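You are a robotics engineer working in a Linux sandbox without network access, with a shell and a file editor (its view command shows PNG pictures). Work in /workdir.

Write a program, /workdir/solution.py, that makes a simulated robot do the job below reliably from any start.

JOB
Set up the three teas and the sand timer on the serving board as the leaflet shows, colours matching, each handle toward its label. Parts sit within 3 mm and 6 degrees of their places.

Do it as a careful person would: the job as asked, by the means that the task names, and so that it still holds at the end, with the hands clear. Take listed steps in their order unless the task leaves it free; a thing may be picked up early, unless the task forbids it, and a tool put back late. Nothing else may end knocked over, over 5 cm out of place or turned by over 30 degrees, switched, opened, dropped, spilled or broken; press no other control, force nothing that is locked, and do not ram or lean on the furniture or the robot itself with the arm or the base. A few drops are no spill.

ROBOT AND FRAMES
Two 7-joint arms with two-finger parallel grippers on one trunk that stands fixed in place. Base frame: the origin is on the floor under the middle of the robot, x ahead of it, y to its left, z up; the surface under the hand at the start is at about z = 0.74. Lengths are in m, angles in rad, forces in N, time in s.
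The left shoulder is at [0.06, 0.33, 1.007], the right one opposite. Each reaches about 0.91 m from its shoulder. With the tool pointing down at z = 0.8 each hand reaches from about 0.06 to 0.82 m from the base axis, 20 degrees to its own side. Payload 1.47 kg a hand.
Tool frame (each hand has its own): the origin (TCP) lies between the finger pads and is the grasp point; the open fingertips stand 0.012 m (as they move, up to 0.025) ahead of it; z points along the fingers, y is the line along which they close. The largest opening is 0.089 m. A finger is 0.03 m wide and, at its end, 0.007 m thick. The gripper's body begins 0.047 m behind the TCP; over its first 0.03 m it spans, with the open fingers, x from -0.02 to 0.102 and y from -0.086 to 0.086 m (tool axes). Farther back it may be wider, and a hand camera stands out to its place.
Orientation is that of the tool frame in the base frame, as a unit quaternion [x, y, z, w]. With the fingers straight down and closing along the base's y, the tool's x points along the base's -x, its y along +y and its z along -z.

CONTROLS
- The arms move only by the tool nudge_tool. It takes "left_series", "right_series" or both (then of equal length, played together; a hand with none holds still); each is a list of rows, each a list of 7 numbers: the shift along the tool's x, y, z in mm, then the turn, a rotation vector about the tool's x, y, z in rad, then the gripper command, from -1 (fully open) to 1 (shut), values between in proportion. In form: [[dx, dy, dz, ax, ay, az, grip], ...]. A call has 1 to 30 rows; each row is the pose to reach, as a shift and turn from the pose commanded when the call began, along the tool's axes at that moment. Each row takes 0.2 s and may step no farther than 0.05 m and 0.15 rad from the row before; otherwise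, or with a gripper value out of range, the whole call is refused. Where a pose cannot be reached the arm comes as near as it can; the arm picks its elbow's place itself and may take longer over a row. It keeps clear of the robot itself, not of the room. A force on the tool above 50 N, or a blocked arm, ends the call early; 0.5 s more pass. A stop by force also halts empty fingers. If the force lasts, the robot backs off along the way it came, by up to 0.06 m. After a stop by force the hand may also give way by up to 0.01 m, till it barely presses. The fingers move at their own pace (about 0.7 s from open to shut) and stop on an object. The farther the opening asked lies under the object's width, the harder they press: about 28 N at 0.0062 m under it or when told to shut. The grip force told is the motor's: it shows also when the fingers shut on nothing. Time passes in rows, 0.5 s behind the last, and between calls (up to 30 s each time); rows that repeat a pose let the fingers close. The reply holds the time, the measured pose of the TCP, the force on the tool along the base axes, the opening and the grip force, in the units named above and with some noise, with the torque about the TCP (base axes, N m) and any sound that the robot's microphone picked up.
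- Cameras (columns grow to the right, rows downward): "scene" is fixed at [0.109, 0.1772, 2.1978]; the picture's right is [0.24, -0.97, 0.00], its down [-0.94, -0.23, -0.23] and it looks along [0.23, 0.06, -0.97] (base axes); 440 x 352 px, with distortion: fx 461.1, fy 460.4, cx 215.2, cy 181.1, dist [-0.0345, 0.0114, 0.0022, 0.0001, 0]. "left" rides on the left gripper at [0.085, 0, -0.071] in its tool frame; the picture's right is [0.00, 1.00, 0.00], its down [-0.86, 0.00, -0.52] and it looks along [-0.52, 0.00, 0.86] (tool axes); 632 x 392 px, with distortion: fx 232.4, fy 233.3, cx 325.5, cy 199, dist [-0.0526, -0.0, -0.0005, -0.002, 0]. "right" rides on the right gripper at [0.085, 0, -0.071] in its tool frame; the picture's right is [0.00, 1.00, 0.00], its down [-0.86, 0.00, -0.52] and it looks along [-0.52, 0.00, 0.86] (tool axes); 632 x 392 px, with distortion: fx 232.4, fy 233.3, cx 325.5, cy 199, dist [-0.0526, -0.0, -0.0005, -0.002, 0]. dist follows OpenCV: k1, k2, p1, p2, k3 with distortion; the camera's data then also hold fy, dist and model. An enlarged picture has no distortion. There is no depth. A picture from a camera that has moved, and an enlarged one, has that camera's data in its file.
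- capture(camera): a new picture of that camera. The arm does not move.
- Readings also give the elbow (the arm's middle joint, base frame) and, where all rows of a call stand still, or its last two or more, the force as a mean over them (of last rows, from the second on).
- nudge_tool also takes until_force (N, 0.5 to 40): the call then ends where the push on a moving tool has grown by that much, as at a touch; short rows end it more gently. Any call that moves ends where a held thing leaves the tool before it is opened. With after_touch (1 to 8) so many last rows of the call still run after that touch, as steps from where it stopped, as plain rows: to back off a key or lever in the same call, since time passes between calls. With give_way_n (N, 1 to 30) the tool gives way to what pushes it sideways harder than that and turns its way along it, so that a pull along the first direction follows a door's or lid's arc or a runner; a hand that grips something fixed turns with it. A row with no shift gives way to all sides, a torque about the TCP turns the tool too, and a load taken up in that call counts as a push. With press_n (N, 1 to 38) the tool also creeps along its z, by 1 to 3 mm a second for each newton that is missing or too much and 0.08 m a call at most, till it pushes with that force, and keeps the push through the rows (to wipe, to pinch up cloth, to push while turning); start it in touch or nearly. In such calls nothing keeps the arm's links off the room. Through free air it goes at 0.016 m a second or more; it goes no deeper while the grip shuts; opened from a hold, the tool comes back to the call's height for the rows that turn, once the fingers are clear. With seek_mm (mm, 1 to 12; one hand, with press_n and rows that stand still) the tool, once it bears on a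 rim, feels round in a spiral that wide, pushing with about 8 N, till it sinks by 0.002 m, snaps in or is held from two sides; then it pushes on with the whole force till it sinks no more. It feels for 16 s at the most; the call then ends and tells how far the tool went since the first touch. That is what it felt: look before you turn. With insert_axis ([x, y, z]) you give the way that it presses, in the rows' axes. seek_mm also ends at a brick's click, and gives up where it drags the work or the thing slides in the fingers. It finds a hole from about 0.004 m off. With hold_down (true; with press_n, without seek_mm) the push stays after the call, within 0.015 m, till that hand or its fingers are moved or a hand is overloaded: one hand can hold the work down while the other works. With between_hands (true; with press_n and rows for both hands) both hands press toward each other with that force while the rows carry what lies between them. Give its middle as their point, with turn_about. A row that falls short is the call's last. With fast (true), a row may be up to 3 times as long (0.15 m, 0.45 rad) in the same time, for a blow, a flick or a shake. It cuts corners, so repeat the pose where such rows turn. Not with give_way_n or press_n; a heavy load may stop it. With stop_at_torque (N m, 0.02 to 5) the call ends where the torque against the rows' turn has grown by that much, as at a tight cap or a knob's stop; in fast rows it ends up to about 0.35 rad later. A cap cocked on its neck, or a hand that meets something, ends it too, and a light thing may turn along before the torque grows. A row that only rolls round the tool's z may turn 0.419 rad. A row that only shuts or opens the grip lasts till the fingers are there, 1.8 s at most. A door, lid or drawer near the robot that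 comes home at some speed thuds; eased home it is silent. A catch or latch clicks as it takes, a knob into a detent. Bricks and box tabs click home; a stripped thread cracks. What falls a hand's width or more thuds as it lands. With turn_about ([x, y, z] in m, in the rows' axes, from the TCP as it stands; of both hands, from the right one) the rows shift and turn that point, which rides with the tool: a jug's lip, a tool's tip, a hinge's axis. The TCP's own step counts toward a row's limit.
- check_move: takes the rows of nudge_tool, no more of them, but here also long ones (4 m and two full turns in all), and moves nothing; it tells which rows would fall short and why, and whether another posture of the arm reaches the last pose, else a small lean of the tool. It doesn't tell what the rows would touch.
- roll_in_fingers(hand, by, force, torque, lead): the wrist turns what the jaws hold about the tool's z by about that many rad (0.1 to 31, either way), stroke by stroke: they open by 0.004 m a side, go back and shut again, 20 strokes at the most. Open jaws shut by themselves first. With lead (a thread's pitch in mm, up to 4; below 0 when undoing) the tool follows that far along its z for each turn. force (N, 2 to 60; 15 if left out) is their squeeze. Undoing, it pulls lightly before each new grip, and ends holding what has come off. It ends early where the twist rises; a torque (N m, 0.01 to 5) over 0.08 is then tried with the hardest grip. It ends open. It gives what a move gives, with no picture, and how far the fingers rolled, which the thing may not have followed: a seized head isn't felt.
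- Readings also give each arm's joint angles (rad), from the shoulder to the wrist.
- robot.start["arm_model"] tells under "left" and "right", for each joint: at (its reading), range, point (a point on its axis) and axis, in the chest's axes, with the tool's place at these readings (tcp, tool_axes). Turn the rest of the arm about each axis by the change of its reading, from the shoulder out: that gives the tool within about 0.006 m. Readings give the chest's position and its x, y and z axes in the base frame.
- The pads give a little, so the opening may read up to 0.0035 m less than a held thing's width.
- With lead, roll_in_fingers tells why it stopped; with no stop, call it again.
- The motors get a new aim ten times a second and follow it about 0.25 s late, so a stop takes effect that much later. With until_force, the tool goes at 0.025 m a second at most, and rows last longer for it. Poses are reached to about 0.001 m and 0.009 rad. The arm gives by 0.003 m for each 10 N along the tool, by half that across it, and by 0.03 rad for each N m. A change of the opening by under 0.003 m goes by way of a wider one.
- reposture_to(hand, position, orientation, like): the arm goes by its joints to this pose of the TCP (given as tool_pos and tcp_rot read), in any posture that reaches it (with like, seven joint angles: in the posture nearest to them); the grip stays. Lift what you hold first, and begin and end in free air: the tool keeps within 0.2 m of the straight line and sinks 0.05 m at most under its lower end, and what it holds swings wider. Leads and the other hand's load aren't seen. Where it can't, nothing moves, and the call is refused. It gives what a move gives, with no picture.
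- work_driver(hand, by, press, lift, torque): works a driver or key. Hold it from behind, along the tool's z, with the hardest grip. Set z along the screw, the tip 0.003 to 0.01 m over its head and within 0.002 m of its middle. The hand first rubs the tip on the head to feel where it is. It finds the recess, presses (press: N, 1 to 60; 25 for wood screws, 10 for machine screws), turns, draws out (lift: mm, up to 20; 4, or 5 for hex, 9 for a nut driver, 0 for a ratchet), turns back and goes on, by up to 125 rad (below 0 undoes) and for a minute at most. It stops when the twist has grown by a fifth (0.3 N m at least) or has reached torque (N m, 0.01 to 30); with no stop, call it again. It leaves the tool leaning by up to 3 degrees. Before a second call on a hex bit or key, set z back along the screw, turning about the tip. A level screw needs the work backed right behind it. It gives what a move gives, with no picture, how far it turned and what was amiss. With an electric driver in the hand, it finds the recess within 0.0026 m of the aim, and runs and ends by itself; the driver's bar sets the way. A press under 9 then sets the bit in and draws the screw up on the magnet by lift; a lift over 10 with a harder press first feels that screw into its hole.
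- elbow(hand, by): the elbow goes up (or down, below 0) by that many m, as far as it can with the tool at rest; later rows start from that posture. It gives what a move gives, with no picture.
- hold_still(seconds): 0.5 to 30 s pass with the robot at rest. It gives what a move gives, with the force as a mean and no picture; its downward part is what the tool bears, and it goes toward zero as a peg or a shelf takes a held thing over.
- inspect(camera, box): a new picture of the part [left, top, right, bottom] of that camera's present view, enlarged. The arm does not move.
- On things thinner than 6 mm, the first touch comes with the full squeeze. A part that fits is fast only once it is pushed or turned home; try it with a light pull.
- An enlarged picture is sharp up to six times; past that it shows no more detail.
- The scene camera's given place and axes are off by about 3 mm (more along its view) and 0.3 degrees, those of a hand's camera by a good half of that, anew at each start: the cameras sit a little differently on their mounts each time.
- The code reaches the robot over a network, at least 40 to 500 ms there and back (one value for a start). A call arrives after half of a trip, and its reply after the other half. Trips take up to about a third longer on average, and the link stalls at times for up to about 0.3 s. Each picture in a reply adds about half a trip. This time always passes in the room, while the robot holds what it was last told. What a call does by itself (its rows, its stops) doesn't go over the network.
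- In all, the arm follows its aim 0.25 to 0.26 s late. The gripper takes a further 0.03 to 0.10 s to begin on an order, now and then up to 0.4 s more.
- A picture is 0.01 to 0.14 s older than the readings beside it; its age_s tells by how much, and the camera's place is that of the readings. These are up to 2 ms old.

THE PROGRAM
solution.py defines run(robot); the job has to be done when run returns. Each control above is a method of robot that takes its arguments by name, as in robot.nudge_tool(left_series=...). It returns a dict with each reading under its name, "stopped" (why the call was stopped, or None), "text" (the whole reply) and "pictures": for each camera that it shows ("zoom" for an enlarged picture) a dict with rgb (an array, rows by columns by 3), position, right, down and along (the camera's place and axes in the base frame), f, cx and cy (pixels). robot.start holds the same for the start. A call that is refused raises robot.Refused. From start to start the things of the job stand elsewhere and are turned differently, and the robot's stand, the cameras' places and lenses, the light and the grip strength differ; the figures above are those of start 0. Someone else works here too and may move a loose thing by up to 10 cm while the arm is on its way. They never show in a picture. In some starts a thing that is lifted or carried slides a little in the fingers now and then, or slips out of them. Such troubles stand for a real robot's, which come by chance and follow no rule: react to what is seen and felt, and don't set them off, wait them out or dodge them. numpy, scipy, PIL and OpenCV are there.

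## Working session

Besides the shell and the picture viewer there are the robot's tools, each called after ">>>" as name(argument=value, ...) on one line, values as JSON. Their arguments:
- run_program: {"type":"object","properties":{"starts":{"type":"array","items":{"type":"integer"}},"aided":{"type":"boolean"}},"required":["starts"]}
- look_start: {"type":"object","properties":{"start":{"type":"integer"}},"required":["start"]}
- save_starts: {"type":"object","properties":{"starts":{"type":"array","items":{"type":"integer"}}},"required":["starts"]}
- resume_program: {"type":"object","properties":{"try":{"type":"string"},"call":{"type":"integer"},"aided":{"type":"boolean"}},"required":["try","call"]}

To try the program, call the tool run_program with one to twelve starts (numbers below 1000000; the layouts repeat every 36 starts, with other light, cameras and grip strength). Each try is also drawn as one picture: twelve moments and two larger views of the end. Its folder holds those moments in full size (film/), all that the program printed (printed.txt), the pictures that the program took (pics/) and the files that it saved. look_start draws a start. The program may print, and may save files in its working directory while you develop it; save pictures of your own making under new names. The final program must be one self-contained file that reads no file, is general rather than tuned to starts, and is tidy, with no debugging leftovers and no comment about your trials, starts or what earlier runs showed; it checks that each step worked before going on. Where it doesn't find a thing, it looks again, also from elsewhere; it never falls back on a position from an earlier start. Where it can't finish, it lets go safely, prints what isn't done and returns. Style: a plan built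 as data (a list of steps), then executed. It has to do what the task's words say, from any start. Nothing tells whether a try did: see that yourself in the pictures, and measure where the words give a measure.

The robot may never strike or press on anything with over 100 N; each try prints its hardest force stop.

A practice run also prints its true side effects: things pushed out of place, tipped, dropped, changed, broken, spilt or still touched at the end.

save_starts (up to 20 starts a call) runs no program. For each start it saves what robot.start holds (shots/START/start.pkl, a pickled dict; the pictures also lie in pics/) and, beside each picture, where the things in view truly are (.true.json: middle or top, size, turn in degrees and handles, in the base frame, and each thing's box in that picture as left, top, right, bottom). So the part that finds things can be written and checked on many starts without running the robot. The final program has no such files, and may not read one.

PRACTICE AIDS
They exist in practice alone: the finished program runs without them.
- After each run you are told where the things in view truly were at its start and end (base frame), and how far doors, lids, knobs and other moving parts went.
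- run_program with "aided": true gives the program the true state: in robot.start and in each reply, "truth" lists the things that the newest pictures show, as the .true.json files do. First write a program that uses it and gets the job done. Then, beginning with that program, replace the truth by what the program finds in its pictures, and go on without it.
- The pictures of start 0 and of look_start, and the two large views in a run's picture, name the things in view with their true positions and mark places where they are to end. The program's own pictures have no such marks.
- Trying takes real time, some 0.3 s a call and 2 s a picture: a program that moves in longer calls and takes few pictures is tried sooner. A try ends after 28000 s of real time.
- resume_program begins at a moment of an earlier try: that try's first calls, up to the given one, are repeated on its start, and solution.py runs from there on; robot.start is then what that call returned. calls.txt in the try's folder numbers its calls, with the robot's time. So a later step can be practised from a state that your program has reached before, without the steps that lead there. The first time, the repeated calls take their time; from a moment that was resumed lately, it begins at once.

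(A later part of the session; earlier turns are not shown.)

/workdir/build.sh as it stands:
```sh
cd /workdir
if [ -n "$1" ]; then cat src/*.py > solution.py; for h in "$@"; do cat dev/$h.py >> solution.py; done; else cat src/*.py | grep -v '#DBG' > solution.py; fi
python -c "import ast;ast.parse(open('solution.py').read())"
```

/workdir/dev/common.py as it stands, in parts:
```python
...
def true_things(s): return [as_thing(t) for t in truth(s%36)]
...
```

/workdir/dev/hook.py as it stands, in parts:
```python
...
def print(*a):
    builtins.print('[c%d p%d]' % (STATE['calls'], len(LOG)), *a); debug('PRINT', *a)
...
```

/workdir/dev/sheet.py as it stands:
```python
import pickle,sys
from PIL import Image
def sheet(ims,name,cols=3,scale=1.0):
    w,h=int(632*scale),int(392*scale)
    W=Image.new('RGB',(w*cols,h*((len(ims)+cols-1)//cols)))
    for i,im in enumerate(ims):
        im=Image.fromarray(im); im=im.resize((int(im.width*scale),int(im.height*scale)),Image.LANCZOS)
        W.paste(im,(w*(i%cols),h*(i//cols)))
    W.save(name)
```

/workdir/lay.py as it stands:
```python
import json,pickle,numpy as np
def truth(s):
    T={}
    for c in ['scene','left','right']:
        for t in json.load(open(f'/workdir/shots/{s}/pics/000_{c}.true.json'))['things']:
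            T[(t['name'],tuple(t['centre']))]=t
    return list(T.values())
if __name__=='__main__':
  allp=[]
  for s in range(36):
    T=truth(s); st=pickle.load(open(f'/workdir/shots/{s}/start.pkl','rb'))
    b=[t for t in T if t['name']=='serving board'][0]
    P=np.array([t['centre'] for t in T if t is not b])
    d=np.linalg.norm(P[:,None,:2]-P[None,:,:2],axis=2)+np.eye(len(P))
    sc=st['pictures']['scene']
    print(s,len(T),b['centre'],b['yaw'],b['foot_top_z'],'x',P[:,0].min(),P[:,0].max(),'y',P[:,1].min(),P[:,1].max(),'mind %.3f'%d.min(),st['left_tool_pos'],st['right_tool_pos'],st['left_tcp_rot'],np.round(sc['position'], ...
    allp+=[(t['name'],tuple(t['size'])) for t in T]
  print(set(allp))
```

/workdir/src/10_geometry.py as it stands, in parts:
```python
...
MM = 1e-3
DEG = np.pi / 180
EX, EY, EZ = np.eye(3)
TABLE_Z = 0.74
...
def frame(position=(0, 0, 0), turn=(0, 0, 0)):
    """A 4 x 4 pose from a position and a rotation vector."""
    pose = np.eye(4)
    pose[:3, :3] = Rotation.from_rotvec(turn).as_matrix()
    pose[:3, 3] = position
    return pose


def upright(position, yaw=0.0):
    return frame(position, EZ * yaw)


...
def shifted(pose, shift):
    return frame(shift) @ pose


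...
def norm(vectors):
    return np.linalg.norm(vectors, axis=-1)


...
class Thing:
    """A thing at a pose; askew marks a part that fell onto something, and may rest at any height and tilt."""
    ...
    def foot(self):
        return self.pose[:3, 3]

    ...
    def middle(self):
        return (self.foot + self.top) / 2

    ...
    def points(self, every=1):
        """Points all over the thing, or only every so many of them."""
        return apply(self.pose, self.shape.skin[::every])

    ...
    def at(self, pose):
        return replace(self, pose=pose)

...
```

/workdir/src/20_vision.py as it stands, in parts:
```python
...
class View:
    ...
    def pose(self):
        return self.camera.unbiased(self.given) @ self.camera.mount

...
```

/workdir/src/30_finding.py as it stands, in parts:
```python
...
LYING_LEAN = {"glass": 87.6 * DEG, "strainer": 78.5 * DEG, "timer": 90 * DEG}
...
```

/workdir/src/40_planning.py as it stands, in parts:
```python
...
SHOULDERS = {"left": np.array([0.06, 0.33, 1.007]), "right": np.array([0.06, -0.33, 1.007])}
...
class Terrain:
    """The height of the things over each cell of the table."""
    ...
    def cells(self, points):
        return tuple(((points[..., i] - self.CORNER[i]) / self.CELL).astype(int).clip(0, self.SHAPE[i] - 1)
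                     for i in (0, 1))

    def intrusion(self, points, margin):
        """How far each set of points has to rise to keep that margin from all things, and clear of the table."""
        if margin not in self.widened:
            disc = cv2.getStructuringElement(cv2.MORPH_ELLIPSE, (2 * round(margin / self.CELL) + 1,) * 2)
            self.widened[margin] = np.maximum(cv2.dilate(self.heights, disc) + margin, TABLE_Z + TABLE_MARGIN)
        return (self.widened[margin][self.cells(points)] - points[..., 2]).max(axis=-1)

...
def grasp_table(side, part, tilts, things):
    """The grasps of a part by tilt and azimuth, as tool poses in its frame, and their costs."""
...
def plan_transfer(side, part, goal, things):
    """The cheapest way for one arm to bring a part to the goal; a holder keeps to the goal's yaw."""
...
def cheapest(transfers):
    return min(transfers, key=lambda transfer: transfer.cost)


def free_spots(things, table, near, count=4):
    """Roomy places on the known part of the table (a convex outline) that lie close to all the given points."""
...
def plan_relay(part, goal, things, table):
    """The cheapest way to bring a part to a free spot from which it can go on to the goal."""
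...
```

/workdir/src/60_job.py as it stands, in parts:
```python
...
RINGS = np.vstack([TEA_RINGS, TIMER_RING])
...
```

```bash
cd /workdir; sh build.sh hook; cat dev/hook.py; cat dev/inject.py dev/inj1.py; cat dev/summ.py
```

```text
import pickle, time, traceback, builtins
np.set_printoptions(suppress=True, linewidth=200, precision=2)
LOG, LINES, STATE = [], [], {'calls': 0, 'truth': None, 'clock': 0}
def fmt(a):
    if isinstance(a, np.ndarray) and a.size <= 3 and np.abs(a).max() < 1 and np.abs(a).max() > .7: return np.array2string(a, precision=3)
    return str(a)
def debug(*a, level=1):
    LINES.append('%s[c%d p%d t%.0f] ' % (' ' if level > 1 else '', STATE['calls'], len(LOG), STATE['clock']) + ' '.join(map(fmt, a)))
def print(*a):
    builtins.print('[c%d p%d]' % (STATE['calls'], len(LOG)), *a); debug('PRINT', *a)
NAMES = {'holder': 'glass holder', 'glass': 'tea glass', 'timer': 'sand timer', 'board': 'serving board'}
def note_truth(tag, part):
    T = STATE['truth']
    if not T: return
    T = T['things'] if isinstance(T, dict) else T
    name = NAMES.get(part.kind) or f"{part.colour} strainer" + (' lid' if part.kind == 'lid' else '')
    c = apply(part.pose, [0, -.0153 * (part.kind == 'holder'), part.shape.height / 2])
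    T = [t for t in T if t['name'] == name]
    if T:
        t = min(T, key=lambda t: norm(t['centre'] - c))
        debug('      truth', tag, 'est-true', (c - t['centre']) / MM, 'tilt', t['tilt'], 'yaw %.1f' % (wrap(yaw_of(part.pose) - t['yaw'] * DEG) / DEG) if part.kind == 'holder' else '')
class Spy:
    def __init__(s, robot): s.robot = robot; s.start = robot.start; s.Refused = robot.Refused; s.last = robot.start
    def __getattr__(s, name):
        def call(**kw):
            r = getattr(s.robot, name)(**kw); STATE['calls'] += 1
            if 'clock' in r: STATE['clock'] = r['clock']
            if 'left_tool_pos' in r: s.last = r
            if r.get('pictures'):
                STATE['truth'] = r.get('truth'); pic = dict(list(r['pictures'].values())[0]); pic.pop('rgb')
                LOG.append(dict(cam=kw.get('camera'), call=STATE['calls'], pic=pic, truth=r.get('truth'), r={k: v for k, v in s.last.items() if k.startswith(('left', 'right'))},
                                things=[(t.kind, t.pose.copy(), t.colour) for t in STATE['table'].things if t] if 'table' in STATE else [],
                                load=[(a.part.kind, a.pose @ a.hold, a.part.colour) for a in STATE['table'].arms.values() if a.part] if 'table' in STATE else []))
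            for k in ('sound', 'sounds'):
                if r.get(k): debug('SOUND', r[k])
            if name == 'nudge_tool' and any(w in r['text'] for w in ('thud', 'left the', 'slip', 'click', 'crack')): debug('TEXT', [l for l in r['text'].split('\n') if not l.startswith(('left_', 'right_', 'clock', 'chest'))])
            return r
        return call
_init = Table.__init__
def _spy_init(self, robot): _init(self, robot); STATE['table'] = self
Table.__init__ = _spy_init
_run = run
def run(robot):
    t0 = time.process_time()
    try: _run(Spy(robot))
    except Exception: print(traceback.format_exc()[-400:]); debug(traceback.format_exc())
    finally:
        debug('cpu', time.process_time() - t0)
        open('debug.txt', 'w').write('\n'.join(LINES) + '\n')
        pickle.dump(dict(log=LOG, mounts={s: a.camera.mount for s, a in STATE['table'].arms.items()}), open('log.pkl', 'wb'))


INJ = {'todo': None}
def _slip(table, arm, mode, rng):
    start = arm.aim
    if mode == 'tip':
        a = (48 * DEG - abs(tilt_of(start))) * (-1 if polar(start, arm.side)[3] ** 2 < 2 and tilt_of(start) < .2 else np.sign(tilt_of(start) + 1e-3))
        arm.follow([start @ frame(turn=EY * a)])
        arm.follow([shifted(arm.aim, -EZ * min(.085, arm.load.foot[2] - .77))], .02, until_force=3)
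    rows = arm.series([arm.aim] * 6)
    for row in rows[arm.side + '_series']: row[6] = 1 - 2 * (arm.opening + .006) / MAX_OPENING
    arm.robot.nudge_tool(**rows)
    part, arm.part = arm.part, None; g = arm.grip; arm.grip = rows[arm.side + '_series'][0][6]
    if mode == 'tip': arm.follow([shifted(arm.aim, EZ * (start[2, 3] - arm.aim[2, 3])), start])
    arm.part = part
    debug('INJECT', mode, part); arm.set_opening(0)
_take, _seat, _exec, _perform = Table.take, Table.find_seat, execute, Table.perform
def perform(self, step):
    INJ['step'] = step; return _perform(self, step)
def _mode(table):
    if INJ['todo'] is None:
        INJ['rng'] = rng = np.random.default_rng(int(table.board.foot[0] * 1e5))
        INJ['todo'] = pick(rng)
    return INJ['todo'].get((INJ['step'].kind, INJ['step'].ring))
def _done(): del INJ['todo'][INJ['step'].kind, INJ['step'].ring]
def take(self, transfer):
    arm = _take(self, transfer); mode = _mode(self)
    if mode in ('tip', 'drop'): _done(); _slip(self, arm, mode, INJ['rng'])
    return arm
def find_seat(self, arm, step, turn):
    mode = _mode(self); rng = INJ['rng']
    if mode in ('seat', 'aside'):
        _done(); hand = self.goal(step).pose @ turn @ inverse(arm.hold)
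        aside = hand[:3, 1] * np.sign(hand[:3, 1] @ (arm.pose - hand)[:3, 3]) * (rng.uniform(.02, .07) if mode == 'aside' else .003)
        self.travel(arm, self.near_hover(arm, shifted(hand, aside)))
        _slip(self, arm, mode, rng)
    return _seat(self, arm, step, turn)
def execute(table, plan):
    failed = []
    while left := _exec(table, plan):
        failed.append(left[0]); print('GIVE UP', left[0]); plan = [s for s in left if s.ring != left[0].ring]
        if any(a.part for a in table.arms.values()): break
    return failed
Table.take, Table.find_seat, Table.perform = take, find_seat, perform
ATTEMPTS = 4
def pick(rng):
    r = rng.permutation(3)
    return {('holder', int(rng.integers(3))): 'aside', ('glass', r[0]): str(rng.choice(['tip', 'aside', 'seat'])), ('strainer', r[1]): str(rng.choice(['aside', 'seat'])),
            ('lid', r[2]): str(rng.choice(['aside', 'seat'])), ('timer', 3): str(rng.choice(['tip', 'aside', 'seat']))}
import sys,re,glob
import numpy as np
def vec(l,after):
    m=re.search(re.escape(after)+r'\s*\[([^\]]*)\]',l); return np.array(m.group(1).split(),float)
def f(v): return '('+' '.join('%.1f'%x for x in v)+')'
for d in sorted(sum([glob.glob(f'/workdir/runs/{a}*') for a in sys.argv[1:] if not a.startswith('-')],[])):
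    print('==',d.split('/')[-1]); cur=None; flag=False; rows=[]
    def flush():
        global cur,flag
        if cur and (flag or '-a' in sys.argv): print(cur)
        cur=None; flag=False
    for l in open(d+'/debug.txt'):
        if l.startswith(' ') or not l.startswith('['): 
            if not l.startswith(' ') or 'File' in l: print(l.rstrip()[:160])
            continue
        tag,b=l.rstrip().split('] ',1); b=b.strip(); tag=tag[1:]
        if ' cost ' in b: flush(); cur=tag.rsplit(' ',1)[0]+' '+re.sub(r' \[.*','',b).replace(' on ring ',' ').replace('cost ','c').replace('tilt ','t'); flag=b.startswith('relay') and '-r' in sys.argv
        elif cur is None and b.startswith(('mount','found 15')): pass
        elif b.startswith('in hand'):
            v=vec(b,b.split('[')[0]); p,sc=map(float,b.split('pitch')[1].split()); cur+=' H%s p%.0f s%.2f'%(f(v),p,sc); flag|=np.linalg.norm(v)>1.6 or abs(p)>1.5 or sc<.42
        elif b.startswith('truth in hand'):
            v=vec(b,'est-true')
            if np.linalg.norm(v)>1.5 or 'tilt 0' not in b or ('yaw' in b and abs(float(b.split('yaw')[1]))>1.5): cur+=' !T%s %s'%(f(v),b.split('] ')[-1].strip()); flag=True
        elif b.startswith('truth'):
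            v=vec(b,'est-true')
            if np.linalg.norm(v[:2])>1.2 or ('yaw' in b and abs(float(b.split('yaw')[1]))>1.5): cur+=' !%s%s %s'%(b.split()[1],f(v),b.split('] ')[-1].strip()); flag=True
        elif b.startswith('entry'): v=vec(b,'err'); cur+=' E'+f(v[:2]); flag|=np.linalg.norm(v[:2])>1.5
        elif b.startswith('touch'): v=vec(b,'touch'); cur+=' T'+f(v)+('' if 'stop' in b else 'NOSTOP'); flag|=abs(v[2])>1.5 or 'stop' not in b
        elif b.startswith('seated'): v=vec(b,'ring'); t=float(b.split('turn')[1]); cur+=' S'+f(v[:2])+(' %.1fdeg'%t if t else '')+(' UNSEEN' if 'False' in b else ''); flag|=np.linalg.norm(v)>1.7 or t>2
        elif b.startswith('handle'):
            a,sc=map(float,b.split()[1:])
            if abs(a)>2 or sc<.33: cur+=' h%.0f/%.2f'%(a,sc); flag|=abs(a)>2
        elif b.startswith('gripped'): pass
        elif b.startswith('final'):
            if float(b.split()[-1])<.5: print('   ',b)
        elif b.startswith(('cpu','seek board')): pass
        elif ' moved ' in b and float(b.split('score')[1].split()[0])>.43: pass
        elif cur is None: print(tag,b[:200])
        else: cur+='\n     '+tag+' '+b[:230]+'\n    '; flag|=not b.startswith('cpu')
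    flush()
```

>>> run_program(starts=[66,67,70,71,36,37,42,53], aided=true)

```text
start 66: the program ran to its end; ended at 845 s after 510 calls; force stops 0; side effects: none; picture: runs/024_start66/film.png
truly, at the start (base frame, m): serving board middle [0.555, 0.25, 0.75], turned -90.0 degrees; glass holder middle [0.537, 0.503, 0.772], turned 170.0 degrees; tea glass middle [0.778, 0.533, 0.789], turned 76.0 degrees; black strainer middle [0.499, -0.081, 0.769], turned -105.0 degrees; black strainer lid middle [0.342, 0.405, 0.753], turned -15.0 degrees; glass holder middle [0.459, 0.683, 0.772], turned 8.0 degrees; tea glass middle [0.698, 0.131, 0.789], turned 20.0 degrees; green strainer middle [0.337, 0.542, 0.769], turned -2.0 degrees; green strainer lid middle [0.399, 0.264, 0.753], turned 37.0 degrees; glass holder middle [0.536, -0.214, 0.772], turned -123.0 degrees; tea glass middle [0.732, -0.1, 0.789], turned -76.0 degrees; pink strainer middle [0.417, 0.037, 0.769], turned -40.0 degrees; pink strainer lid middle [0.697, 0.394, 0.753], turned 164.0 degrees; sand timer middle [0.423, -0.088, 0.778], turned 26.0 degrees
truly, at the end (base frame, m): serving board middle [0.555, 0.25, 0.75], turned -90.0 degrees; glass holder middle [0.556, 0.28, 0.784], turned -90.0 degrees; tea glass middle [0.572, 0.28, 0.817], turned 6.0 degrees; black strainer middle [0.572, 0.375, 0.85], turned -56.0 degrees; black strainer lid middle [0.573, 0.375, 0.886], turned -15.0 degrees; glass holder middle [0.557, 0.375, 0.784], turned -90.0 degrees; tea glass middle [0.572, 0.374, 0.817], turned 38.0 degrees; green strainer middle [0.572, 0.28, 0.85], turned -72.0 degrees; green strainer lid middle [0.573, 0.281, 0.886], turned 37.0 degrees;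 glass holder middle [0.556, 0.185, 0.784], turned -90.0 degrees; tea glass middle [0.572, 0.185, 0.817], turned -46.0 degrees; pink strainer middle [0.571, 0.185, 0.85], turned -30.0 degrees; pink strainer lid middle [0.571, 0.185, 0.886], turned 114.0 degrees; sand timer middle [0.571, 0.107, 0.79], turned 6.0 degrees
[c218 p40] glass on ring 1: the glass is not where it was

start 67: the program ran to its end; ended at 942 s after 543 calls; force stops 0; side effects: none; picture: runs/024_start67/film.png
truly, at the start (base frame, m): serving board middle [0.628, 0.024, 0.75], turned -86.0 degrees; glass holder middle [0.558, 0.301, 0.772], turned 134.0 degrees; tea glass middle [0.432, 0.334, 0.789], turned 65.0 degrees; black strainer middle [0.673, -0.28, 0.769], turned -1.0 degrees; black strainer lid middle [0.689, 0.306, 0.753], turned -104.0 degrees; glass holder middle [0.563, 0.461, 0.772], turned -49.0 degrees; tea glass middle [0.722, -0.374, 0.789], turned -125.0 degrees; green strainer middle [0.799, 0.376, 0.769], turned -94.0 degrees; green strainer lid middle [0.468, 0.124, 0.753], turned -174.0 degrees; glass holder middle [0.469, -0.27, 0.772], turned 151.0 degrees; tea glass middle [0.801, -0.283, 0.789], turned -2.0 degrees; pink strainer middle [0.43, -0.142, 0.769], turned 9.0 degrees; pink strainer lid middle [0.44, 0.204, 0.753], turned -113.0 degrees; sand timer middle [0.552, -0.378, 0.778], turned 94.0 degrees
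truly, at the end (base frame, m): serving board middle [0.628, 0.024, 0.75], turned -86.0 degrees; glass holder middle [0.627, 0.053, 0.784], turned -85.0 degrees; tea glass middle [0.636, 0.15, 0.817], turned 49.0 degrees; black strainer middle [0.636, 0.15, 0.85], turned 64.0 degrees; black strainer lid middle [0.636, 0.15, 0.886], turned -118.0 degrees; glass holder middle [0.62, 0.148, 0.784], turned -86.0 degrees; tea glass middle [0.65, -0.039, 0.817], turned -91.0 degrees; green strainer middle [0.643, 0.055, 0.85], turned -120.0 degrees; green strainer lid middle [0.644, 0.055, 0.886], turned -170.0 degrees; glass holder middle [0.634, -0.041, 0.784], turned -87.0 degrees; tea glass middle [0.643, 0.054, 0.817], turned 32.0 degrees; pink strainer middle [0.65, -0.04, 0.85], turned 13.0 degrees; pink strainer lid middle [0.65, -0.04, 0.886], turned -139.0 degrees; sand timer middle [0.656, -0.118, 0.79], turned 49.0 degrees
[c113 p20] holder on ring 1: the holder is not under the hand

start 70: the program ran to its end; ended at 1128 s after 601 calls; force stops 0; side effects: none; picture: runs/024_start70/film.png
truly, at the start (base frame, m): serving board middle [0.63, 0.079, 0.75], turned 87.0 degrees; glass holder middle [0.766, 0.426, 0.772], turned 19.0 degrees; tea glass middle [0.593, 0.34, 0.789], turned -23.0 degrees; black strainer middle [0.466, 0.008, 0.769], turned -171.0 degrees; black strainer lid middle [0.467, 0.209, 0.753], turned -140.0 degrees; glass holder middle [0.625, 0.452, 0.772], turned -16.0 degrees; tea glass middle [0.494, -0.185, 0.789], turned -100.0 degrees; green strainer middle [0.484, 0.546, 0.769], turned -22.0 degrees; green strainer lid middle [0.46, 0.347, 0.753], turned 89.0 degrees; glass holder middle [0.606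, -0.235, 0.772], turned -55.0 degrees; tea glass middle [0.381, -0.189, 0.789], turned -176.0 degrees; pink strainer middle [0.377, 0.13, 0.769], turned 165.0 degrees; pink strainer lid middle [0.357, -0.089, 0.753], turned -60.0 degrees; sand timer middle [0.496, -0.408, 0.778], turned -72.0 degrees; tea leaflet middle [0.825, 0.127, 0.873], turned -91.0 degrees
truly, at the end (base frame, m): serving board middle [0.63, 0.079, 0.75], turned 87.0 degrees; glass holder middle [0.633, 0.145, 0.784], turned 89.0 degrees; tea glass middle [0.618, 0.145, 0.817], turned -66.0 degrees; black strainer middle [0.608, -0.045, 0.85], turned 176.0 degrees; black strainer lid middle [0.607, -0.045, 0.886], turned -163.0 degrees; glass holder middle [0.627, 0.049, 0.784], turned 87.0 degrees; tea glass middle [0.607, -0.045, 0.817], turned -93.0 degrees; green strainer middle [0.612, 0.05, 0.85], turned -85.0 degrees; green strainer lid middle [0.612, 0.049, 0.886], turned 66.0 degrees; glass holder middle [0.622, -0.046, 0.784], turned 86.0 degrees; tea glass middle [0.612, 0.05, 0.817], turned -159.0 degrees; pink strainer middle [0.618, 0.144, 0.85], turned 163.0 degrees; pink strainer lid middle [0.618, 0.144, 0.886], turned -33.0 degrees; sand timer middle [0.622, 0.223, 0.79], turned 101.0 degrees

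start 71: the program ran to its end; ended at 904 s after 517 calls; force stops 0; side effects: none; picture: runs/024_start71/film.png
truly, at the start (base frame, m): serving board middle [0.587, 0.118, 0.75], turned -103.0 degrees; glass holder middle [0.546, 0.541, 0.772], turned -14.0 degrees; tea glass middle [0.438, 0.484, 0.789], turned 91.0 degrees; black strainer middle [0.502, -0.279, 0.769], turned 162.0 degrees; black strainer lid middle [0.399, 0.332, 0.753], turned -12.0 degrees; glass holder middle [0.667, 0.416, 0.772], turned 55.0 degrees; tea glass middle [0.493, -0.129, 0.789], turned -67.0 degrees; green strainer middle [0.5, 0.366, 0.769], turned -39.0 degrees; green strainer lid middle [0.397, -0.034, 0.753], turned 72.0 degrees; glass holder middle [0.546, -0.393, 0.772], turned 75.0 degrees; tea glass middle [0.644, -0.204, 0.789], turned 143.0 degrees; pink strainer middle [0.417, 0.078, 0.769], turned -71.0 degrees; pink strainer lid middle [0.298, 0.203, 0.753], turned 150.0 degrees; sand timer middle [0.333, -0.123, 0.778], turned 6.0 degrees
truly, at the end (base frame, m): serving board middle [0.587, 0.118, 0.75], turned -103.0 degrees; glass holder middle [0.617, 0.24, 0.784], turned -103.0 degrees; tea glass middle [0.632, 0.236, 0.817], turned 58.0 degrees; black strainer middle [0.631, 0.236, 0.85], turned -161.0 degrees; black strainer lid middle [0.631, 0.236, 0.886], turned -25.0 degrees; glass holder middle [0.595, 0.146, 0.784], turned -103.0 degrees; tea glass middle [0.61, 0.143, 0.817], turned -70.0 degrees; green strainer middle [0.611, 0.144, 0.85], turned -83.0 degrees; green strainer lid middle [0.611, 0.143, 0.886], turned 99.0 degrees; glass holder middle [0.573, 0.054, 0.784], turned -102.0 degrees; tea glass middle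 [0.588, 0.051, 0.817], turned 170.0 degrees; pink strainer middle [0.589, 0.05, 0.85], turned -74.0 degrees; pink strainer lid middle [0.588, 0.051, 0.886], turned 117.0 degrees; sand timer middle [0.572, -0.026, 0.79], turned -38.0 degrees

start 36: the program ran to its end; ended at 782 s after 500 calls; force stops 0; side effects: none; picture: runs/024_start36/film.png
truly, at the start (base frame, m): serving board middle [0.555, 0.25, 0.75], turned -90.0 degrees; glass holder middle [0.564, 0.528, 0.772], turned 132.0 degrees; tea glass middle [0.487, 0.676, 0.789], turned 70.0 degrees; black strainer middle [0.374, -0.014, 0.769], turned 4.0 degrees; black strainer lid middle [0.678, 0.388, 0.753], turned -36.0 degrees; glass holder middle [0.411, 0.541, 0.772], turned -34.0 degrees; tea glass middle [0.705, 0.051, 0.789], turned -65.0 degrees; green strainer middle [0.361, 0.323, 0.769], turned -125.0 degrees; green strainer lid middle [0.377, -0.134, 0.753], turned -49.0 degrees; glass holder middle [0.704, -0.055, 0.772], turned -77.0 degrees; tea glass middle [0.509, -0.019, 0.789], turned -29.0 degrees; pink strainer middle [0.389, 0.12, 0.769], turned -165.0 degrees; pink strainer lid middle [0.353, 0.214, 0.753], turned 76.0 degrees; sand timer middle [0.685, -0.138, 0.778], turned 55.0 degrees; tea leaflet middle [0.833, 0.328, 0.873], turned -89.0 degrees
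truly, at the end (base frame, m): serving board middle [0.555, 0.25, 0.75], turned -90.0 degrees; glass holder middle [0.557, 0.375, 0.784], turned -91.0 degrees; tea glass middle [0.572, 0.376, 0.817], turned 40.0 degrees; black strainer middle [0.571, 0.375, 0.85], turned 53.0 degrees; black strainer lid middle [0.572, 0.376, 0.886], turned -76.0 degrees; glass holder middle [0.555, 0.281, 0.784], turned -90.0 degrees; tea glass middle [0.571, 0.185, 0.817], turned -95.0 degrees; green strainer middle [0.571, 0.28, 0.85], turned -156.0 degrees; green strainer lid middle [0.572, 0.28, 0.886], turned 11.0 degrees; glass holder middle [0.556, 0.185, 0.784], turned -91.0 degrees; tea glass middle [0.571, 0.281, 0.817], turned -29.0 degrees; pink strainer middle [0.571, 0.184, 0.85], turned -155.0 degrees; pink strainer lid middle [0.571, 0.185, 0.886], turned 77.0 degrees; sand timer middle [0.57, 0.106, 0.79], turned 34.0 degrees

start 37: the program ran to its end; ended at 794 s after 502 calls; force stops 0; side effects: none; picture: runs/024_start37/film.png
truly, at the start (base frame, m): serving board middle [0.612, 0.151, 0.75], turned -90.0 degrees; glass holder middle [0.42, 0.416, 0.772], turned -174.0 degrees; tea glass middle [0.614, 0.465, 0.789], turned -64.0 degrees; black strainer middle [0.459, -0.181, 0.769], turned 113.0 degrees; black strainer lid middle [0.371, 0.124, 0.753], turned -72.0 degrees; glass holder middle [0.532, 0.575, 0.772], turned -61.0 degrees; tea glass middle [0.745, 0.12, 0.789], turned 92.0 degrees; green strainer middle [0.768, 0.466, 0.769], turned -97.0 degrees; green strainer lid middle [0.479, 0.114, 0.753], turned 116.0 degrees; glass holder middle [0.727, -0.243, 0.772], turned -91.0 degrees; tea glass middle [0.747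, -0.097, 0.789], turned 139.0 degrees; pink strainer middle [0.457, 0.013, 0.769], turned 87.0 degrees; pink strainer lid middle [0.444, 0.231, 0.753], turned -23.0 degrees; sand timer middle [0.403, -0.086, 0.778], turned -36.0 degrees
truly, at the end (base frame, m): serving board middle [0.612, 0.151, 0.75], turned -90.0 degrees; glass holder middle [0.613, 0.181, 0.784], turned -90.0 degrees; tea glass middle [0.63, 0.276, 0.817], turned -84.0 degrees; black strainer middle [0.629, 0.276, 0.85], turned 154.0 degrees; black strainer lid middle [0.629, 0.276, 0.886], turned -53.0 degrees; glass holder middle [0.614, 0.276, 0.784], turned -90.0 degrees; tea glass middle [0.629, 0.181, 0.817], turned 62.0 degrees; green strainer middle [0.629, 0.182, 0.85], turned -136.0 degrees; green strainer lid middle [0.629, 0.181, 0.886], turned 136.0 degrees; glass holder middle [0.612, 0.086, 0.784], turned -90.0 degrees; tea glass middle [0.627, 0.086, 0.817], turned 160.0 degrees; pink strainer middle [0.628, 0.086, 0.85], turned 96.0 degrees; pink strainer lid middle [0.628, 0.086, 0.886], turned -34.0 degrees; sand timer middle [0.627, 0.007, 0.79], turned -57.0 degrees
[c109 p19] holder on ring 1: the glass is not where it was

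start 42: the program ran to its end; ended at 1074 s after 638 calls; force stops 0; side effects: none; picture: runs/024_start42/film.png
truly, at the start (base frame, m): serving board middle [0.656, 0.065, 0.75], turned 68.0 degrees; glass holder middle [0.798, 0.34, 0.772], turned 65.0 degrees; tea glass middle [0.506, 0.437, 0.789], turned -81.0 degrees; black strainer middle [0.395, -0.066, 0.769], turned -99.0 degrees; black strainer lid middle [0.441, 0.224, 0.753], turned 90.0 degrees; glass holder middle [0.61, 0.458, 0.772], turned -54.0 degrees; tea glass middle [0.792, -0.251, 0.789], turned -71.0 degrees; green strainer middle [0.424, 0.31, 0.769], turned -67.0 degrees; green strainer lid middle [0.453, 0.147, 0.753], turned -69.0 degrees; glass holder middle [0.559, -0.382, 0.772], turned -71.0 degrees; tea glass middle [0.625, -0.276, 0.789], turned 38.0 degrees; pink strainer middle [0.531, -0.202, 0.769], turned -101.0 degrees; pink strainer lid middle [0.457, 0.054, 0.753], turned 74.0 degrees; sand timer middle [0.407, -0.18, 0.778], turned -42.0 degrees
truly, at the end (base frame, m): serving board middle [0.655, 0.065, 0.75], turned 68.0 degrees; glass holder middle [0.644, 0.037, 0.784], turned 68.0 degrees; tea glass middle [0.666, 0.131, 0.817], turned -73.0 degrees; black strainer middle [0.593, -0.045, 0.85], turned -110.0 degrees; black strainer lid middle [0.593, -0.044, 0.886], turned 79.0 degrees; glass holder middle [0.68, 0.125, 0.784], turned 68.0 degrees; tea glass middle [0.629, 0.044, 0.817], turned -41.0 degrees; green strainer middle [0.629, 0.043, 0.85], turned -69.0 degrees; green strainer lid middle [0.629, 0.043, 0.886], turned -61.0 degrees; glass holder middle [0.607, -0.051, 0.784], turned 66.0 degrees; tea glass middle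 [0.593, -0.045, 0.817], turned -28.0 degrees; pink strainer middle [0.666, 0.131, 0.85], turned -80.0 degrees; pink strainer lid middle [0.666, 0.131, 0.886], turned 82.0 degrees; sand timer middle [0.695, 0.204, 0.79], turned 65.0 degrees
[c231 p41] glass on ring 1: the glass is not where it was
[c247 p43] glass on ring 1: the glass slipped out of the fingers

start 53: the program ran to its end; ended at 1109 s after 577 calls; force stops 0; side effects: none; picture: runs/024_start53/film.png
truly, at the start (base frame, m): serving board middle [0.675, 0.168, 0.75], turned -95.0 degrees; glass holder middle [0.498, 0.361, 0.772], turned 53.0 degrees; tea glass middle [0.887, 0.412, 0.789], turned -178.0 degrees; black strainer middle [0.517, -0.156, 0.769], turned 32.0 degrees; black strainer lid middle [0.551, 0.467, 0.753], turned 23.0 degrees; glass holder middle [0.738, 0.463, 0.772], turned -60.0 degrees; tea glass middle [0.638, -0.074, 0.789], turned 68.0 degrees; green strainer middle [0.65, 0.587, 0.769], turned -165.0 degrees; green strainer lid middle [0.422, 0.102, 0.753], turned -87.0 degrees; glass holder middle [0.82, -0.208, 0.772], turned -3.0 degrees; tea glass middle [0.669, -0.171, 0.789], turned -35.0 degrees; pink strainer middle [0.532, 0.057, 0.769], turned -120.0 degrees; pink strainer lid middle [0.474, 0.262, 0.753], turned 172.0 degrees; sand timer middle [0.705, -0.263, 0.778], turned -156.0 degrees
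truly, at the end (base frame, m): serving board middle [0.675, 0.168, 0.75], turned -95.0 degrees; glass holder middle [0.679, 0.197, 0.784], turned -95.0 degrees; tea glass middle [0.703, 0.291, 0.817], turned 137.0 degrees; black strainer middle [0.703, 0.291, 0.85], turned 77.0 degrees; black strainer lid middle [0.703, 0.291, 0.886], turned -1.0 degrees; glass holder middle [0.688, 0.292, 0.784], turned -95.0 degrees; tea glass middle [0.694, 0.196, 0.817], turned 124.0 degrees; green strainer middle [0.695, 0.196, 0.85], turned 149.0 degrees; green strainer lid middle [0.694, 0.196, 0.886], turned -72.0 degrees; glass holder middle [0.67, 0.103, 0.784], turned -96.0 degrees; tea glass middle [0.686, 0.102, 0.817], turned 10.0 degrees; pink strainer middle [0.685, 0.102, 0.85], turned -110.0 degrees; pink strainer lid middle [0.686, 0.102, 0.886], turned 166.0 degrees; sand timer middle [0.676, 0.024, 0.79], turned -112.0 degrees
[c221 p40] holder on ring 3: the pink strainer is not where it was
```

```bash
cd /workdir; python dev/judge.py 024; python dev/summ.py 024
```

```text
024_start36 n=13 worst 1.4 mm, 1 deg 
024_start37 n=13 worst 2.0 mm, 0 deg 
024_start42 n=13 worst 1.5 mm, 2 deg 
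024_start53 n=13 worst 2.5 mm, 1 deg ['sand timer 2.5 z0.790']
024_start66 n=13 worst 2.2 mm, 0 deg 
024_start67 n=13 worst 2.1 mm, 1 deg 
024_start70 n=13 worst 1.0 mm, 2 deg 
024_start71 n=13 worst 1.9 mm, 1 deg 
== 024_start36
c441 p91 timer 4 right c0.2 t-5 H(-0.1 -0.0 0.1) p-0 s0.70 H(0.2 -0.0 0.1) p0 s0.56 !T(0.3 0.7 0.4) tilt 1 E(0.3 -0.3) T(-0.5 0.2 0.2) S(-0.9 -0.1)
== 024_start37
c94 p16 holder 1 left c0.0 t0
     c102 p17 t163 glass moved [0.37 2.79] score 0.11 share 1.00
    
     c102 p17 t163 missing [('glass', None)]
    
     c109 p19 t170 PRINT holder on ring 1: the glass is not where it was
    
c113 p19 holder 1 left c0.0 t0 H(0.2 -0.4 0.1) p0 s0.75 H(0.0 0.0 -0.0) p-0 s0.63 E(0.2 0.0) T(-0.2 -0.3 3.3) H(-0.0 -0.0 0.0) p-0 s0.62 E(0.1 0.2) T(0.5 0.2 0.2) S(0.7 0.1) 0.4deg
c375 p77 black lid 1 left c0.0 t0 H(-1.2 -0.0 0.2) p0 s0.48 !T(-1.7 0.5 -0.1) tilt 0 H(1.4 -0.1 -0.3) p-0 s0.60 E(0.6 -0.6) T(0.0 0.4 0.0) S(-0.2 0.6)
c447 p95 timer 4 left c0.0 t0 H(-0.0 -0.0 0.1) p0 s0.56 H(0.1 -0.1 0.0) p-0 s0.56 E(1.0 -0.1) T(-0.3 -0.4 5.8) H(-0.1 0.0 0.0) p-0 s0.55 E(0.3 0.2) T(-0.3 -0.2 5.9) H(-0.1 0.0 0.0) p-0 s0.56 !T(0.1 -0.0 -0.2) tilt 1 E(-0.1 0.7) T(0.2 0.2 5.8) H(-0.8 0.0 -0.1) p-0 s0.53 !T(-0.3 0.3 -0.5) tilt 1 E(-0.1 -0.0) T(-0.4 -0.5 5.6) H(-0.3 -0.0 0.0) p-0 s0.55 E(0.6 -0.2) T(0.2 0.3 -0.1) S(0.0 0.3)
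== 024_start42
c137 p23 holder 2 left c0.4 t15 H(0.4 -0.1 0.1) p-0 s0.58 H(-0.3 0.0 -0.4) p0 s0.54 h3/0.53 E(0.6 0.6) T(1.0 -0.4 4.2) H(0.0 0.0 0.0) p0 s0.54 E(-0.9 0.8) T(-1.0 0.5 0.0) T(0.4 -0.2 0.1) S(0.5 -0.5) 0.1deg
c175 p31 holder 3 left c0.6 t5 h2/0.61 H(-0.0 -0.2 0.1) p0 s0.62 H(-0.1 0.0 -0.2) p-0 s0.53 E(0.8 0.4) T(0.5 -0.1 0.0) S(0.5 -0.1)
c213 p38 glass 1 right c0.0 t0
     c225 p39 t391 glass moved [-2.77  4.83] score 0.02 share 1.00
    
     c225 p39 t391 missing [('glass', None)]
    
     c231 p41 t398 PRINT glass on ring 1: the glass is not where it was
    
c235 p41 glass 1 right c0.0 t0
     c247 p43 t429 TEXT ["right joints allow a turn about the tool's z of: [3.142, -3.316]", 'stopped in row 10 (right hand): the held thing left the tool; the commanded pose is now the measured one']
    
     c247 p43 t429 PRINT glass on ring 1: the glass slipped out of the fingers
    
     c249 p43 t432 missing [('glass', None)]
    
     c295 p53 t483 seek fallen glass on ring 1
    
     c295 p53 t483 fallen glass [ 0.676 -0.373  0.767] lean 88 False
     !fallen(1.3 3.7 -0.1) tilt 88
c295 p53 relay glass 1 right c2.3 t-35 H(-0.0 0.0 0.4) p0 s0.79 !T(-0.1 0.3 0.0) tilt 87 H(-0.1 0.2 -0.1) p-0 s0.67 !T(-0.2 0.0 -0.6) tilt 1 E(-0.0 -0.8) T(0.7 0.8 0.7) T(-0.5 -1.1 0.7) T(-0.8 0.1 0.9)
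c362 p64 glass 2 right c0.2 t20 H(0.0 0.2 -0.2) p0 s0.85 H(-1.6 0.0 0.0) p2 s0.72 !T(-0.0 0.1 -0.1) tilt 1 E(0.0 0.2) T(1.0 -0.0 -0.2) T(-0.4 0.5 -0.1) S(-0.4 0.4)
c490 p88 pink strainer 3 left c0.1 t10 H(0.3 -0.2 -0.1) p-0 s0.74 H(-0.6 0.0 -0.3) p0 s0.62 !T(-0.1 0.1 -0.5) tilt 1 E(-0.8 -1.4) T(-0.1 -0.1 -0.3) S(-0.1 -0.1)
c599 p112 timer 4 left c0.0 t0 H(0.0 0.9 0.2) p0 s0.53 !T(-0.0 0.7 0.7) tilt 1 H(0.2 -0.3 -0.1) p0 s0.45 !T(0.3 -0.6 0.3) tilt 1 E(-0.6 0.2) T(0.0 0.1 0.4) S(-0.1 0.4)
== 024_start53
c191 p34 relay holder 3 right c3.0 t30 H(0.2 -0.0 -0.1) p0 s0.66
     c214 p38 t427 pink strainer moved [6.1  4.93] score 0.06 share 1.00
    
     c214 p38 t427 missing [('strainer', 'pink')]
    
     c221 p40 t437 PRINT holder on ring 3: the pink strainer is not where it was
     H(0.1 0.0 -0.1) p0 s0.67 E(0.3 0.2) T(0.3 1.1 -0.2) T(0.2 -0.3 0.2)
== 024_start66
c198 p37 glass 1 left c0.0 t5
     c212 p38 t366 glass moved [1.4  0.15] score 0.01 share 1.00
    
     c212 p38 t366 missing [('glass', None)]
    
     c218 p40 t372 PRINT glass on ring 1: the glass is not where it was
    
c466 p94 timer 4 left c0.0 t0 H(0.0 0.1 0.1) p-0 s0.65 H(0.0 0.1 0.0) p-0 s0.59 E(0.3 -0.6) T(0.7 -0.5 6.0) H(-0.2 0.1 -0.1) p-0 s0.60 E(-0.1 0.3) T(-0.3 0.2 -0.0) S(-0.5 0.6)
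== 024_start67
c94 p16 holder 1 left c0.0 t0
     c105 p18 t185 holder moved [-1.35  3.93] score 0.07 share 1.00
    
     c106 p18 t187 missing [('holder', None)]
    
     c113 p20 t195 PRINT holder on ring 1: the holder is not under the hand
    
c403 p77 black lid 1 left c0.0 t0 H(-0.2 0.1 -0.3) p-0 s0.66 H(0.0 0.0 -0.0) p-0 s0.61 E(1.6 0.0) T(0.6 0.1 -0.5) S(0.8 0.3)
== 024_start70
c94 p16 holder 1 right c0.2 t0 H(0.6 0.1 0.1) p0 s0.74 H(0.2 0.0 0.0) p0 s0.67 E(-0.4 -1.7) T(0.8 1.0 0.1) T(-0.5 -0.1 0.1) S(-0.3 -0.4) 0.3deg
c180 p30 holder 3 left c0.8 t15 H(-0.2 -0.1 -0.3) p1 s0.60 h3/0.66 !T(-0.1 0.2 0.1) tilt 1 yaw 0.2 H(-0.1 -0.1 -0.2) p0 s0.50 E(0.6 -0.6) T(0.1 0.2 -0.2) S(0.0 0.4) 0.5deg
c408 p73 black lid 1 right c0.0 t5 H(-0.1 -0.1 -3.2) p-0 s0.70 H(0.1 -0.0 -0.0) p-0 s0.64 E(-0.2 -0.1) T(-1.1 0.2 -0.5) T(-0.7 0.7 -0.3) T(1.3 -0.8 0.0) T(0.5 0.0 -0.3) S(-0.0 0.1)
c484 p85 pink lid 3 left c0.0 t0 H(-0.1 0.0 -0.1) p-0 s0.57 H(-0.0 0.0 -0.2) p-0 s0.61 E(-1.9 -0.1) T(0.3 0.5 -0.2) S(1.1 0.3)
c547 p96 timer 4 left c0.1 t-5 H(-0.3 0.4 -0.0) p-0 s0.62 H(-0.1 0.3 0.0) p0 s0.51 !T(-0.6 0.3 -0.5) tilt 1 E(0.6 -0.8) T(0.2 -0.8 -0.1) T(-0.1 0.2 -0.1) S(-0.1 0.6)
== 024_start71
c93 p16 holder 1 left c0.0 t0 H(-0.1 0.2 0.2) p0 s0.74 H(0.1 0.1 0.0) p0 s0.62 E(-0.2 -0.0) T(0.6 0.2 3.4) H(0.0 -0.0 -0.0) p0 s0.61 E(-1.2 -0.9) T(0.4 -0.2 0.2) S(0.0 0.1)
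```

```bash
cd /workdir; cat dev/t29.py; cat dev/common.py; cat dev/ed.py; ls shots | head -50 | tr '\n' ' '; ls runs | sed 's/_start.*//' | uniq -c | tr '\n' ' '
```

```text
from common import *
for f in sorted(glob.glob('/tmp/fall_*.pkl')):
    p,known,ring=pickle.load(open(f,'rb'))
    if not p: continue
    part=Thing(*p); T=[Thing(*k) for k in known]
    if not (part.askew or part.lies): continue
    z={'glass':.028,'strainer':.081,'lid':.133}.get(part.kind,.012); goal=Thing(part.kind,T[0].pose@frame((*RINGS[ring],z)))
    out=cv2.convexHull(np.vstack([t.points(50)[:,:2] for t in true_things(int(f.split('start')[1].split('_')[0]))]).astype('f4'))
    d=cheapest(plan_transfer(s,part,goal,T+[part]) for s in SHOULDERS); r=plan_relay(part,goal,T+[part],out); why=''
    if part.lies:
      for s in SHOULDERS:
        g,c=grasp_table(s,part,RIGHTING_TILTS,T); h=part.pose@g; ok=np.abs(h[...,2,1])<6*DEG
        why+=' %s: reach %d take %d'%(s,(np.isfinite(strain_of(h,s))&ok).sum(),np.isfinite(c).sum())
    print(f[14:-4],part.kind,part.middle.round(2),'head %.0f'%(np.arctan2(part.pose[1,2],part.pose[0,2])/DEG),'direct %.1f relay %.1f'%(d.cost,r.cost),r.side,'tilt %.0f'%(tilt_of(r.grasp)/DEG),why)
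import os,sys,glob,pickle,json,time
sys.path.insert(0,'/workdir')
exec(''.join(open(f).read() for f in sorted(glob.glob('/workdir/src/*.py'))))
from lay import truth
from sheet import sheet
np.set_printoptions(suppress=True,linewidth=170,precision=4)
KIND={'glass holder':'holder','tea glass':'glass','sand timer':'timer','serving board':'board','tea leaflet':'leaflet'}
def as_thing(t):
    n=t['name']; k=KIND.get(n,'lid' if 'lid' in n else 'strainer'); a=np.radians(t['yaw'])
    p=np.array([*t['centre'][:2],t['foot_top_z'][0]]); T=upright(p,a)
    if k=='holder': T=T@frame([0,.0153,0])
    if k=='leaflet': T=T@frame([0,-.0965,0])
    return Thing(k,T,n.split()[0] if k in('lid','strainer') else None)
def true_things(s): return [as_thing(t) for t in truth(s%36)]
def log_hand(l): c=l['cam']; return frame(l['r'][c+'_tool_pos'],Rotation.from_quat(l['r'][c+'_tcp_rot']).as_rotvec())
def draw(view,things,others=(),s=1,gain=1.5):
    im=cv2.resize(np.clip(view.rgb*gain,0,255).astype('u1'),None,fx=s,fy=s,interpolation=cv2.INTER_CUBIC)
    for t in things:
        o=Outline(view,t,[x for x in others if x is not t],(lambda e:np.vstack([t.shape.edges(e),t.shape.handle_edges(e)])) if t.kind=='holder' else None)
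        for p in o.pixels: cv2.circle(im,tuple(np.round(((p+.5)*s-.5)*16).astype(int)),10,(0,255,255),-1,cv2.LINE_AA,4)
    return im
from PIL import Image
class Run:
    def __init__(s,d):
        d=sorted(glob.glob(f'/workdir/runs/{d}*'))[0]; P=pickle.load(open(d+'/log.pkl','rb')); s.log=P['log']; s.mounts={k:v.copy() for k,v in P['mounts'].items()}; s.dir=d
        s.files=[f for f in sorted(glob.glob(d+'/pics/*.png'),key=lambda f:int(f.split('/')[-1].split('_')[0])) if '/000_' not in f]
        assert len(s.files)==len(s.log),(len(s.files),len(s.log))
        s.cams={k:Camera() for k in s.mounts}
        for l in s.log: s.cams[l['cam']].compare(given_pose(l['pic']),log_hand(l))
        if os.path.exists(d+'/mounts.pkl'): s.mounts=pickle.load(open(d+'/mounts.pkl','rb'))
        for k in s.cams: s.cams[k].mount=s.mounts[k]
    def view(s,p):
        l=s.log[p-1]; l['pic']['rgb']=np.array(Image.open(s.files[p-1]).convert('RGB')); return View(l['pic'],s.cams[l['cam']],l['r'][l['cam']+'_width'])
    def things(s,p): return [Thing(*t) for t in s.log[p-1]['things']]
    def load(s,p): return [Thing(*t) for t in s.log[p-1]['load']]
    def truth(s,p):
        T=s.log[p-1]['truth']; return T['things'] if isinstance(T,dict) else T
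def sub(f,a,b,n=1):
    s=open(f).read(); assert s.count(a)>=1,(f,a); assert n!=1 or s.count(a)==1,(f,a,s.count(a)); open(f,'w').write(s.replace(a,b))
def between(f,a,b,new):
    s=open(f).read(); i=s.index(a); j=s.index(b,i); open(f,'w').write(s[:i]+new+s[j:])
G,V,F,P,A,J=['/workdir/src/%s.py'%n for n in '10_geometry 20_vision 30_finding 40_planning 50_arm 60_job'.split()]
0 1 10 11 12 13 14 15 16 17 18 19 2 20 21 22 23 24 25 26 27 28 29 3 30 31 32 33 34 35 4 5 6 7 8 9       1 003       1 004       1 005       1 006       1 007      12 008       1 009       1 010       1 011       8 012       1 013       1 014       4 015       8 016      12 017       1 018       2 019       3 020       8 021       2 022       3 023       8 024 
```

```bash
cd /workdir; cat > dev/t30.py <<'EOF'
from common import *
def lying(kind,spot,heading):
    part=Thing(kind,upright((0,0,0),heading)@frame(turn=EY*LYING_LEAN[kind]))
    return shifted(part.pose,np.array([*-part.middle[:2],-part.points()[:,2].min()])+spot)
Z={'holder':.012,'glass':.028,'strainer':.081,'lid':.133,'timer':.012}
def case(i):
    rng=np.random.default_rng(i); T=true_things(i); board=T[0]
    out=cv2.convexHull(np.vstack([t.points(50)[:,:2] for t in T]).astype('f4'))
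    kind=str(rng.choice(['glass','strainer','timer'],p=[.55,.2,.25])); ring=3 if kind=='timer' else int(rng.integers(3))
    for k in Z:
        ps=[t for t in T if t.kind==k]; ps=[ps[j] for j in rng.permutation(len(ps))]
        for r,p in enumerate(ps):
            r=3 if k=='timer' else r
            if k==kind and r==ring: part=p; break
            p.pose=board.pose@frame((*RINGS[r],Z[k]))
        if k==kind: break
    others=[t for t in T if t is not part]; ter=Terrain(others); f=part.foot.copy()
    goal=Thing(kind,board.pose@frame((*RINGS[ring],Z[kind])))
    while 1:
        s=rng.choice([0,0,rng.uniform()]); c=f*(1-s)+goal.foot*s
        part.pose=lying(kind,np.r_[c[:2]+rng.normal(0,.06,2),TABLE_Z],rng.uniform(0,2*np.pi))
        if not ter.heights[ter.cells(part.points(5))].any(): return part,goal,T,others,out
FLAT=np.array([60,70,80,90,100,110,-70,-80,-90,-100,-110])*DEG
def flat(side,part,goal,others):
    grasps,taking=grasp_table(side,part,FLAT,others)
    if np.isfinite(taking).any(): taking=taking+grasp_table(side,goal,FLAT,others)[1].min(axis=1,keepdims=True)
    return taking.min()
if __name__=='__main__':
  res=[]
  for i in range(int(sys.argv[1]),int(sys.argv[2])):
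    part,goal,T,others,out=case(i); t0=time.time()
    d=min(cheapest(plan_transfer(s,part,goal,T) for s in SHOULDERS).cost,plan_relay(part,goal,T,out).cost)
    tk=min(grasp_table(s,part,FLAT,others)[1].min() for s in SHOULDERS); best=(np.inf,); n=0
    if np.isfinite(tk):
      ends=[min(SHOULDERS.values(),key=lambda sh:norm(sh-e.foot)) for e in (part,goal)]
      for spot in free_spots(others,out,ends+[SHOULDERS['left']]):
        for h in np.arange(0,360,45)*DEG:
            stop=part.at(lying(part.kind,spot,h))
            if Terrain(others).intrusion(stop.points(7)+EZ*6*MM,10*MM)>0: continue
            c1=min(flat(s,part,stop,others) for s in SHOULDERS)
            if np.isfinite(c1):
                c2=cheapest(plan_transfer(s,stop,part.at(upright(spot)),others) for s in SHOULDERS).cost
                n+=np.isfinite(c2); best=min(best,(c1+c2,round(h/DEG)))
    res.append((part.kind,d,tk,best[0])); print(i,part.kind,part.middle[:2].round(2),'A %.1f take %.1f A+ %.1f'%(d,tk,best[0]),best[1:],n,'%.0fs'%(time.time()-t0),flush=True)
EOF
cd dev; export OMP_NUM_THREADS=1; python t30.py 0 25 > /tmp/a.txt & python t30.py 25 50 > /tmp/b.txt; wait; cat /tmp/a.txt /tmp/b.txt
```

```text
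Still running in the background as job /tmp/bash_jobs.1000/b8af4dda77fd (pid 6786).
```

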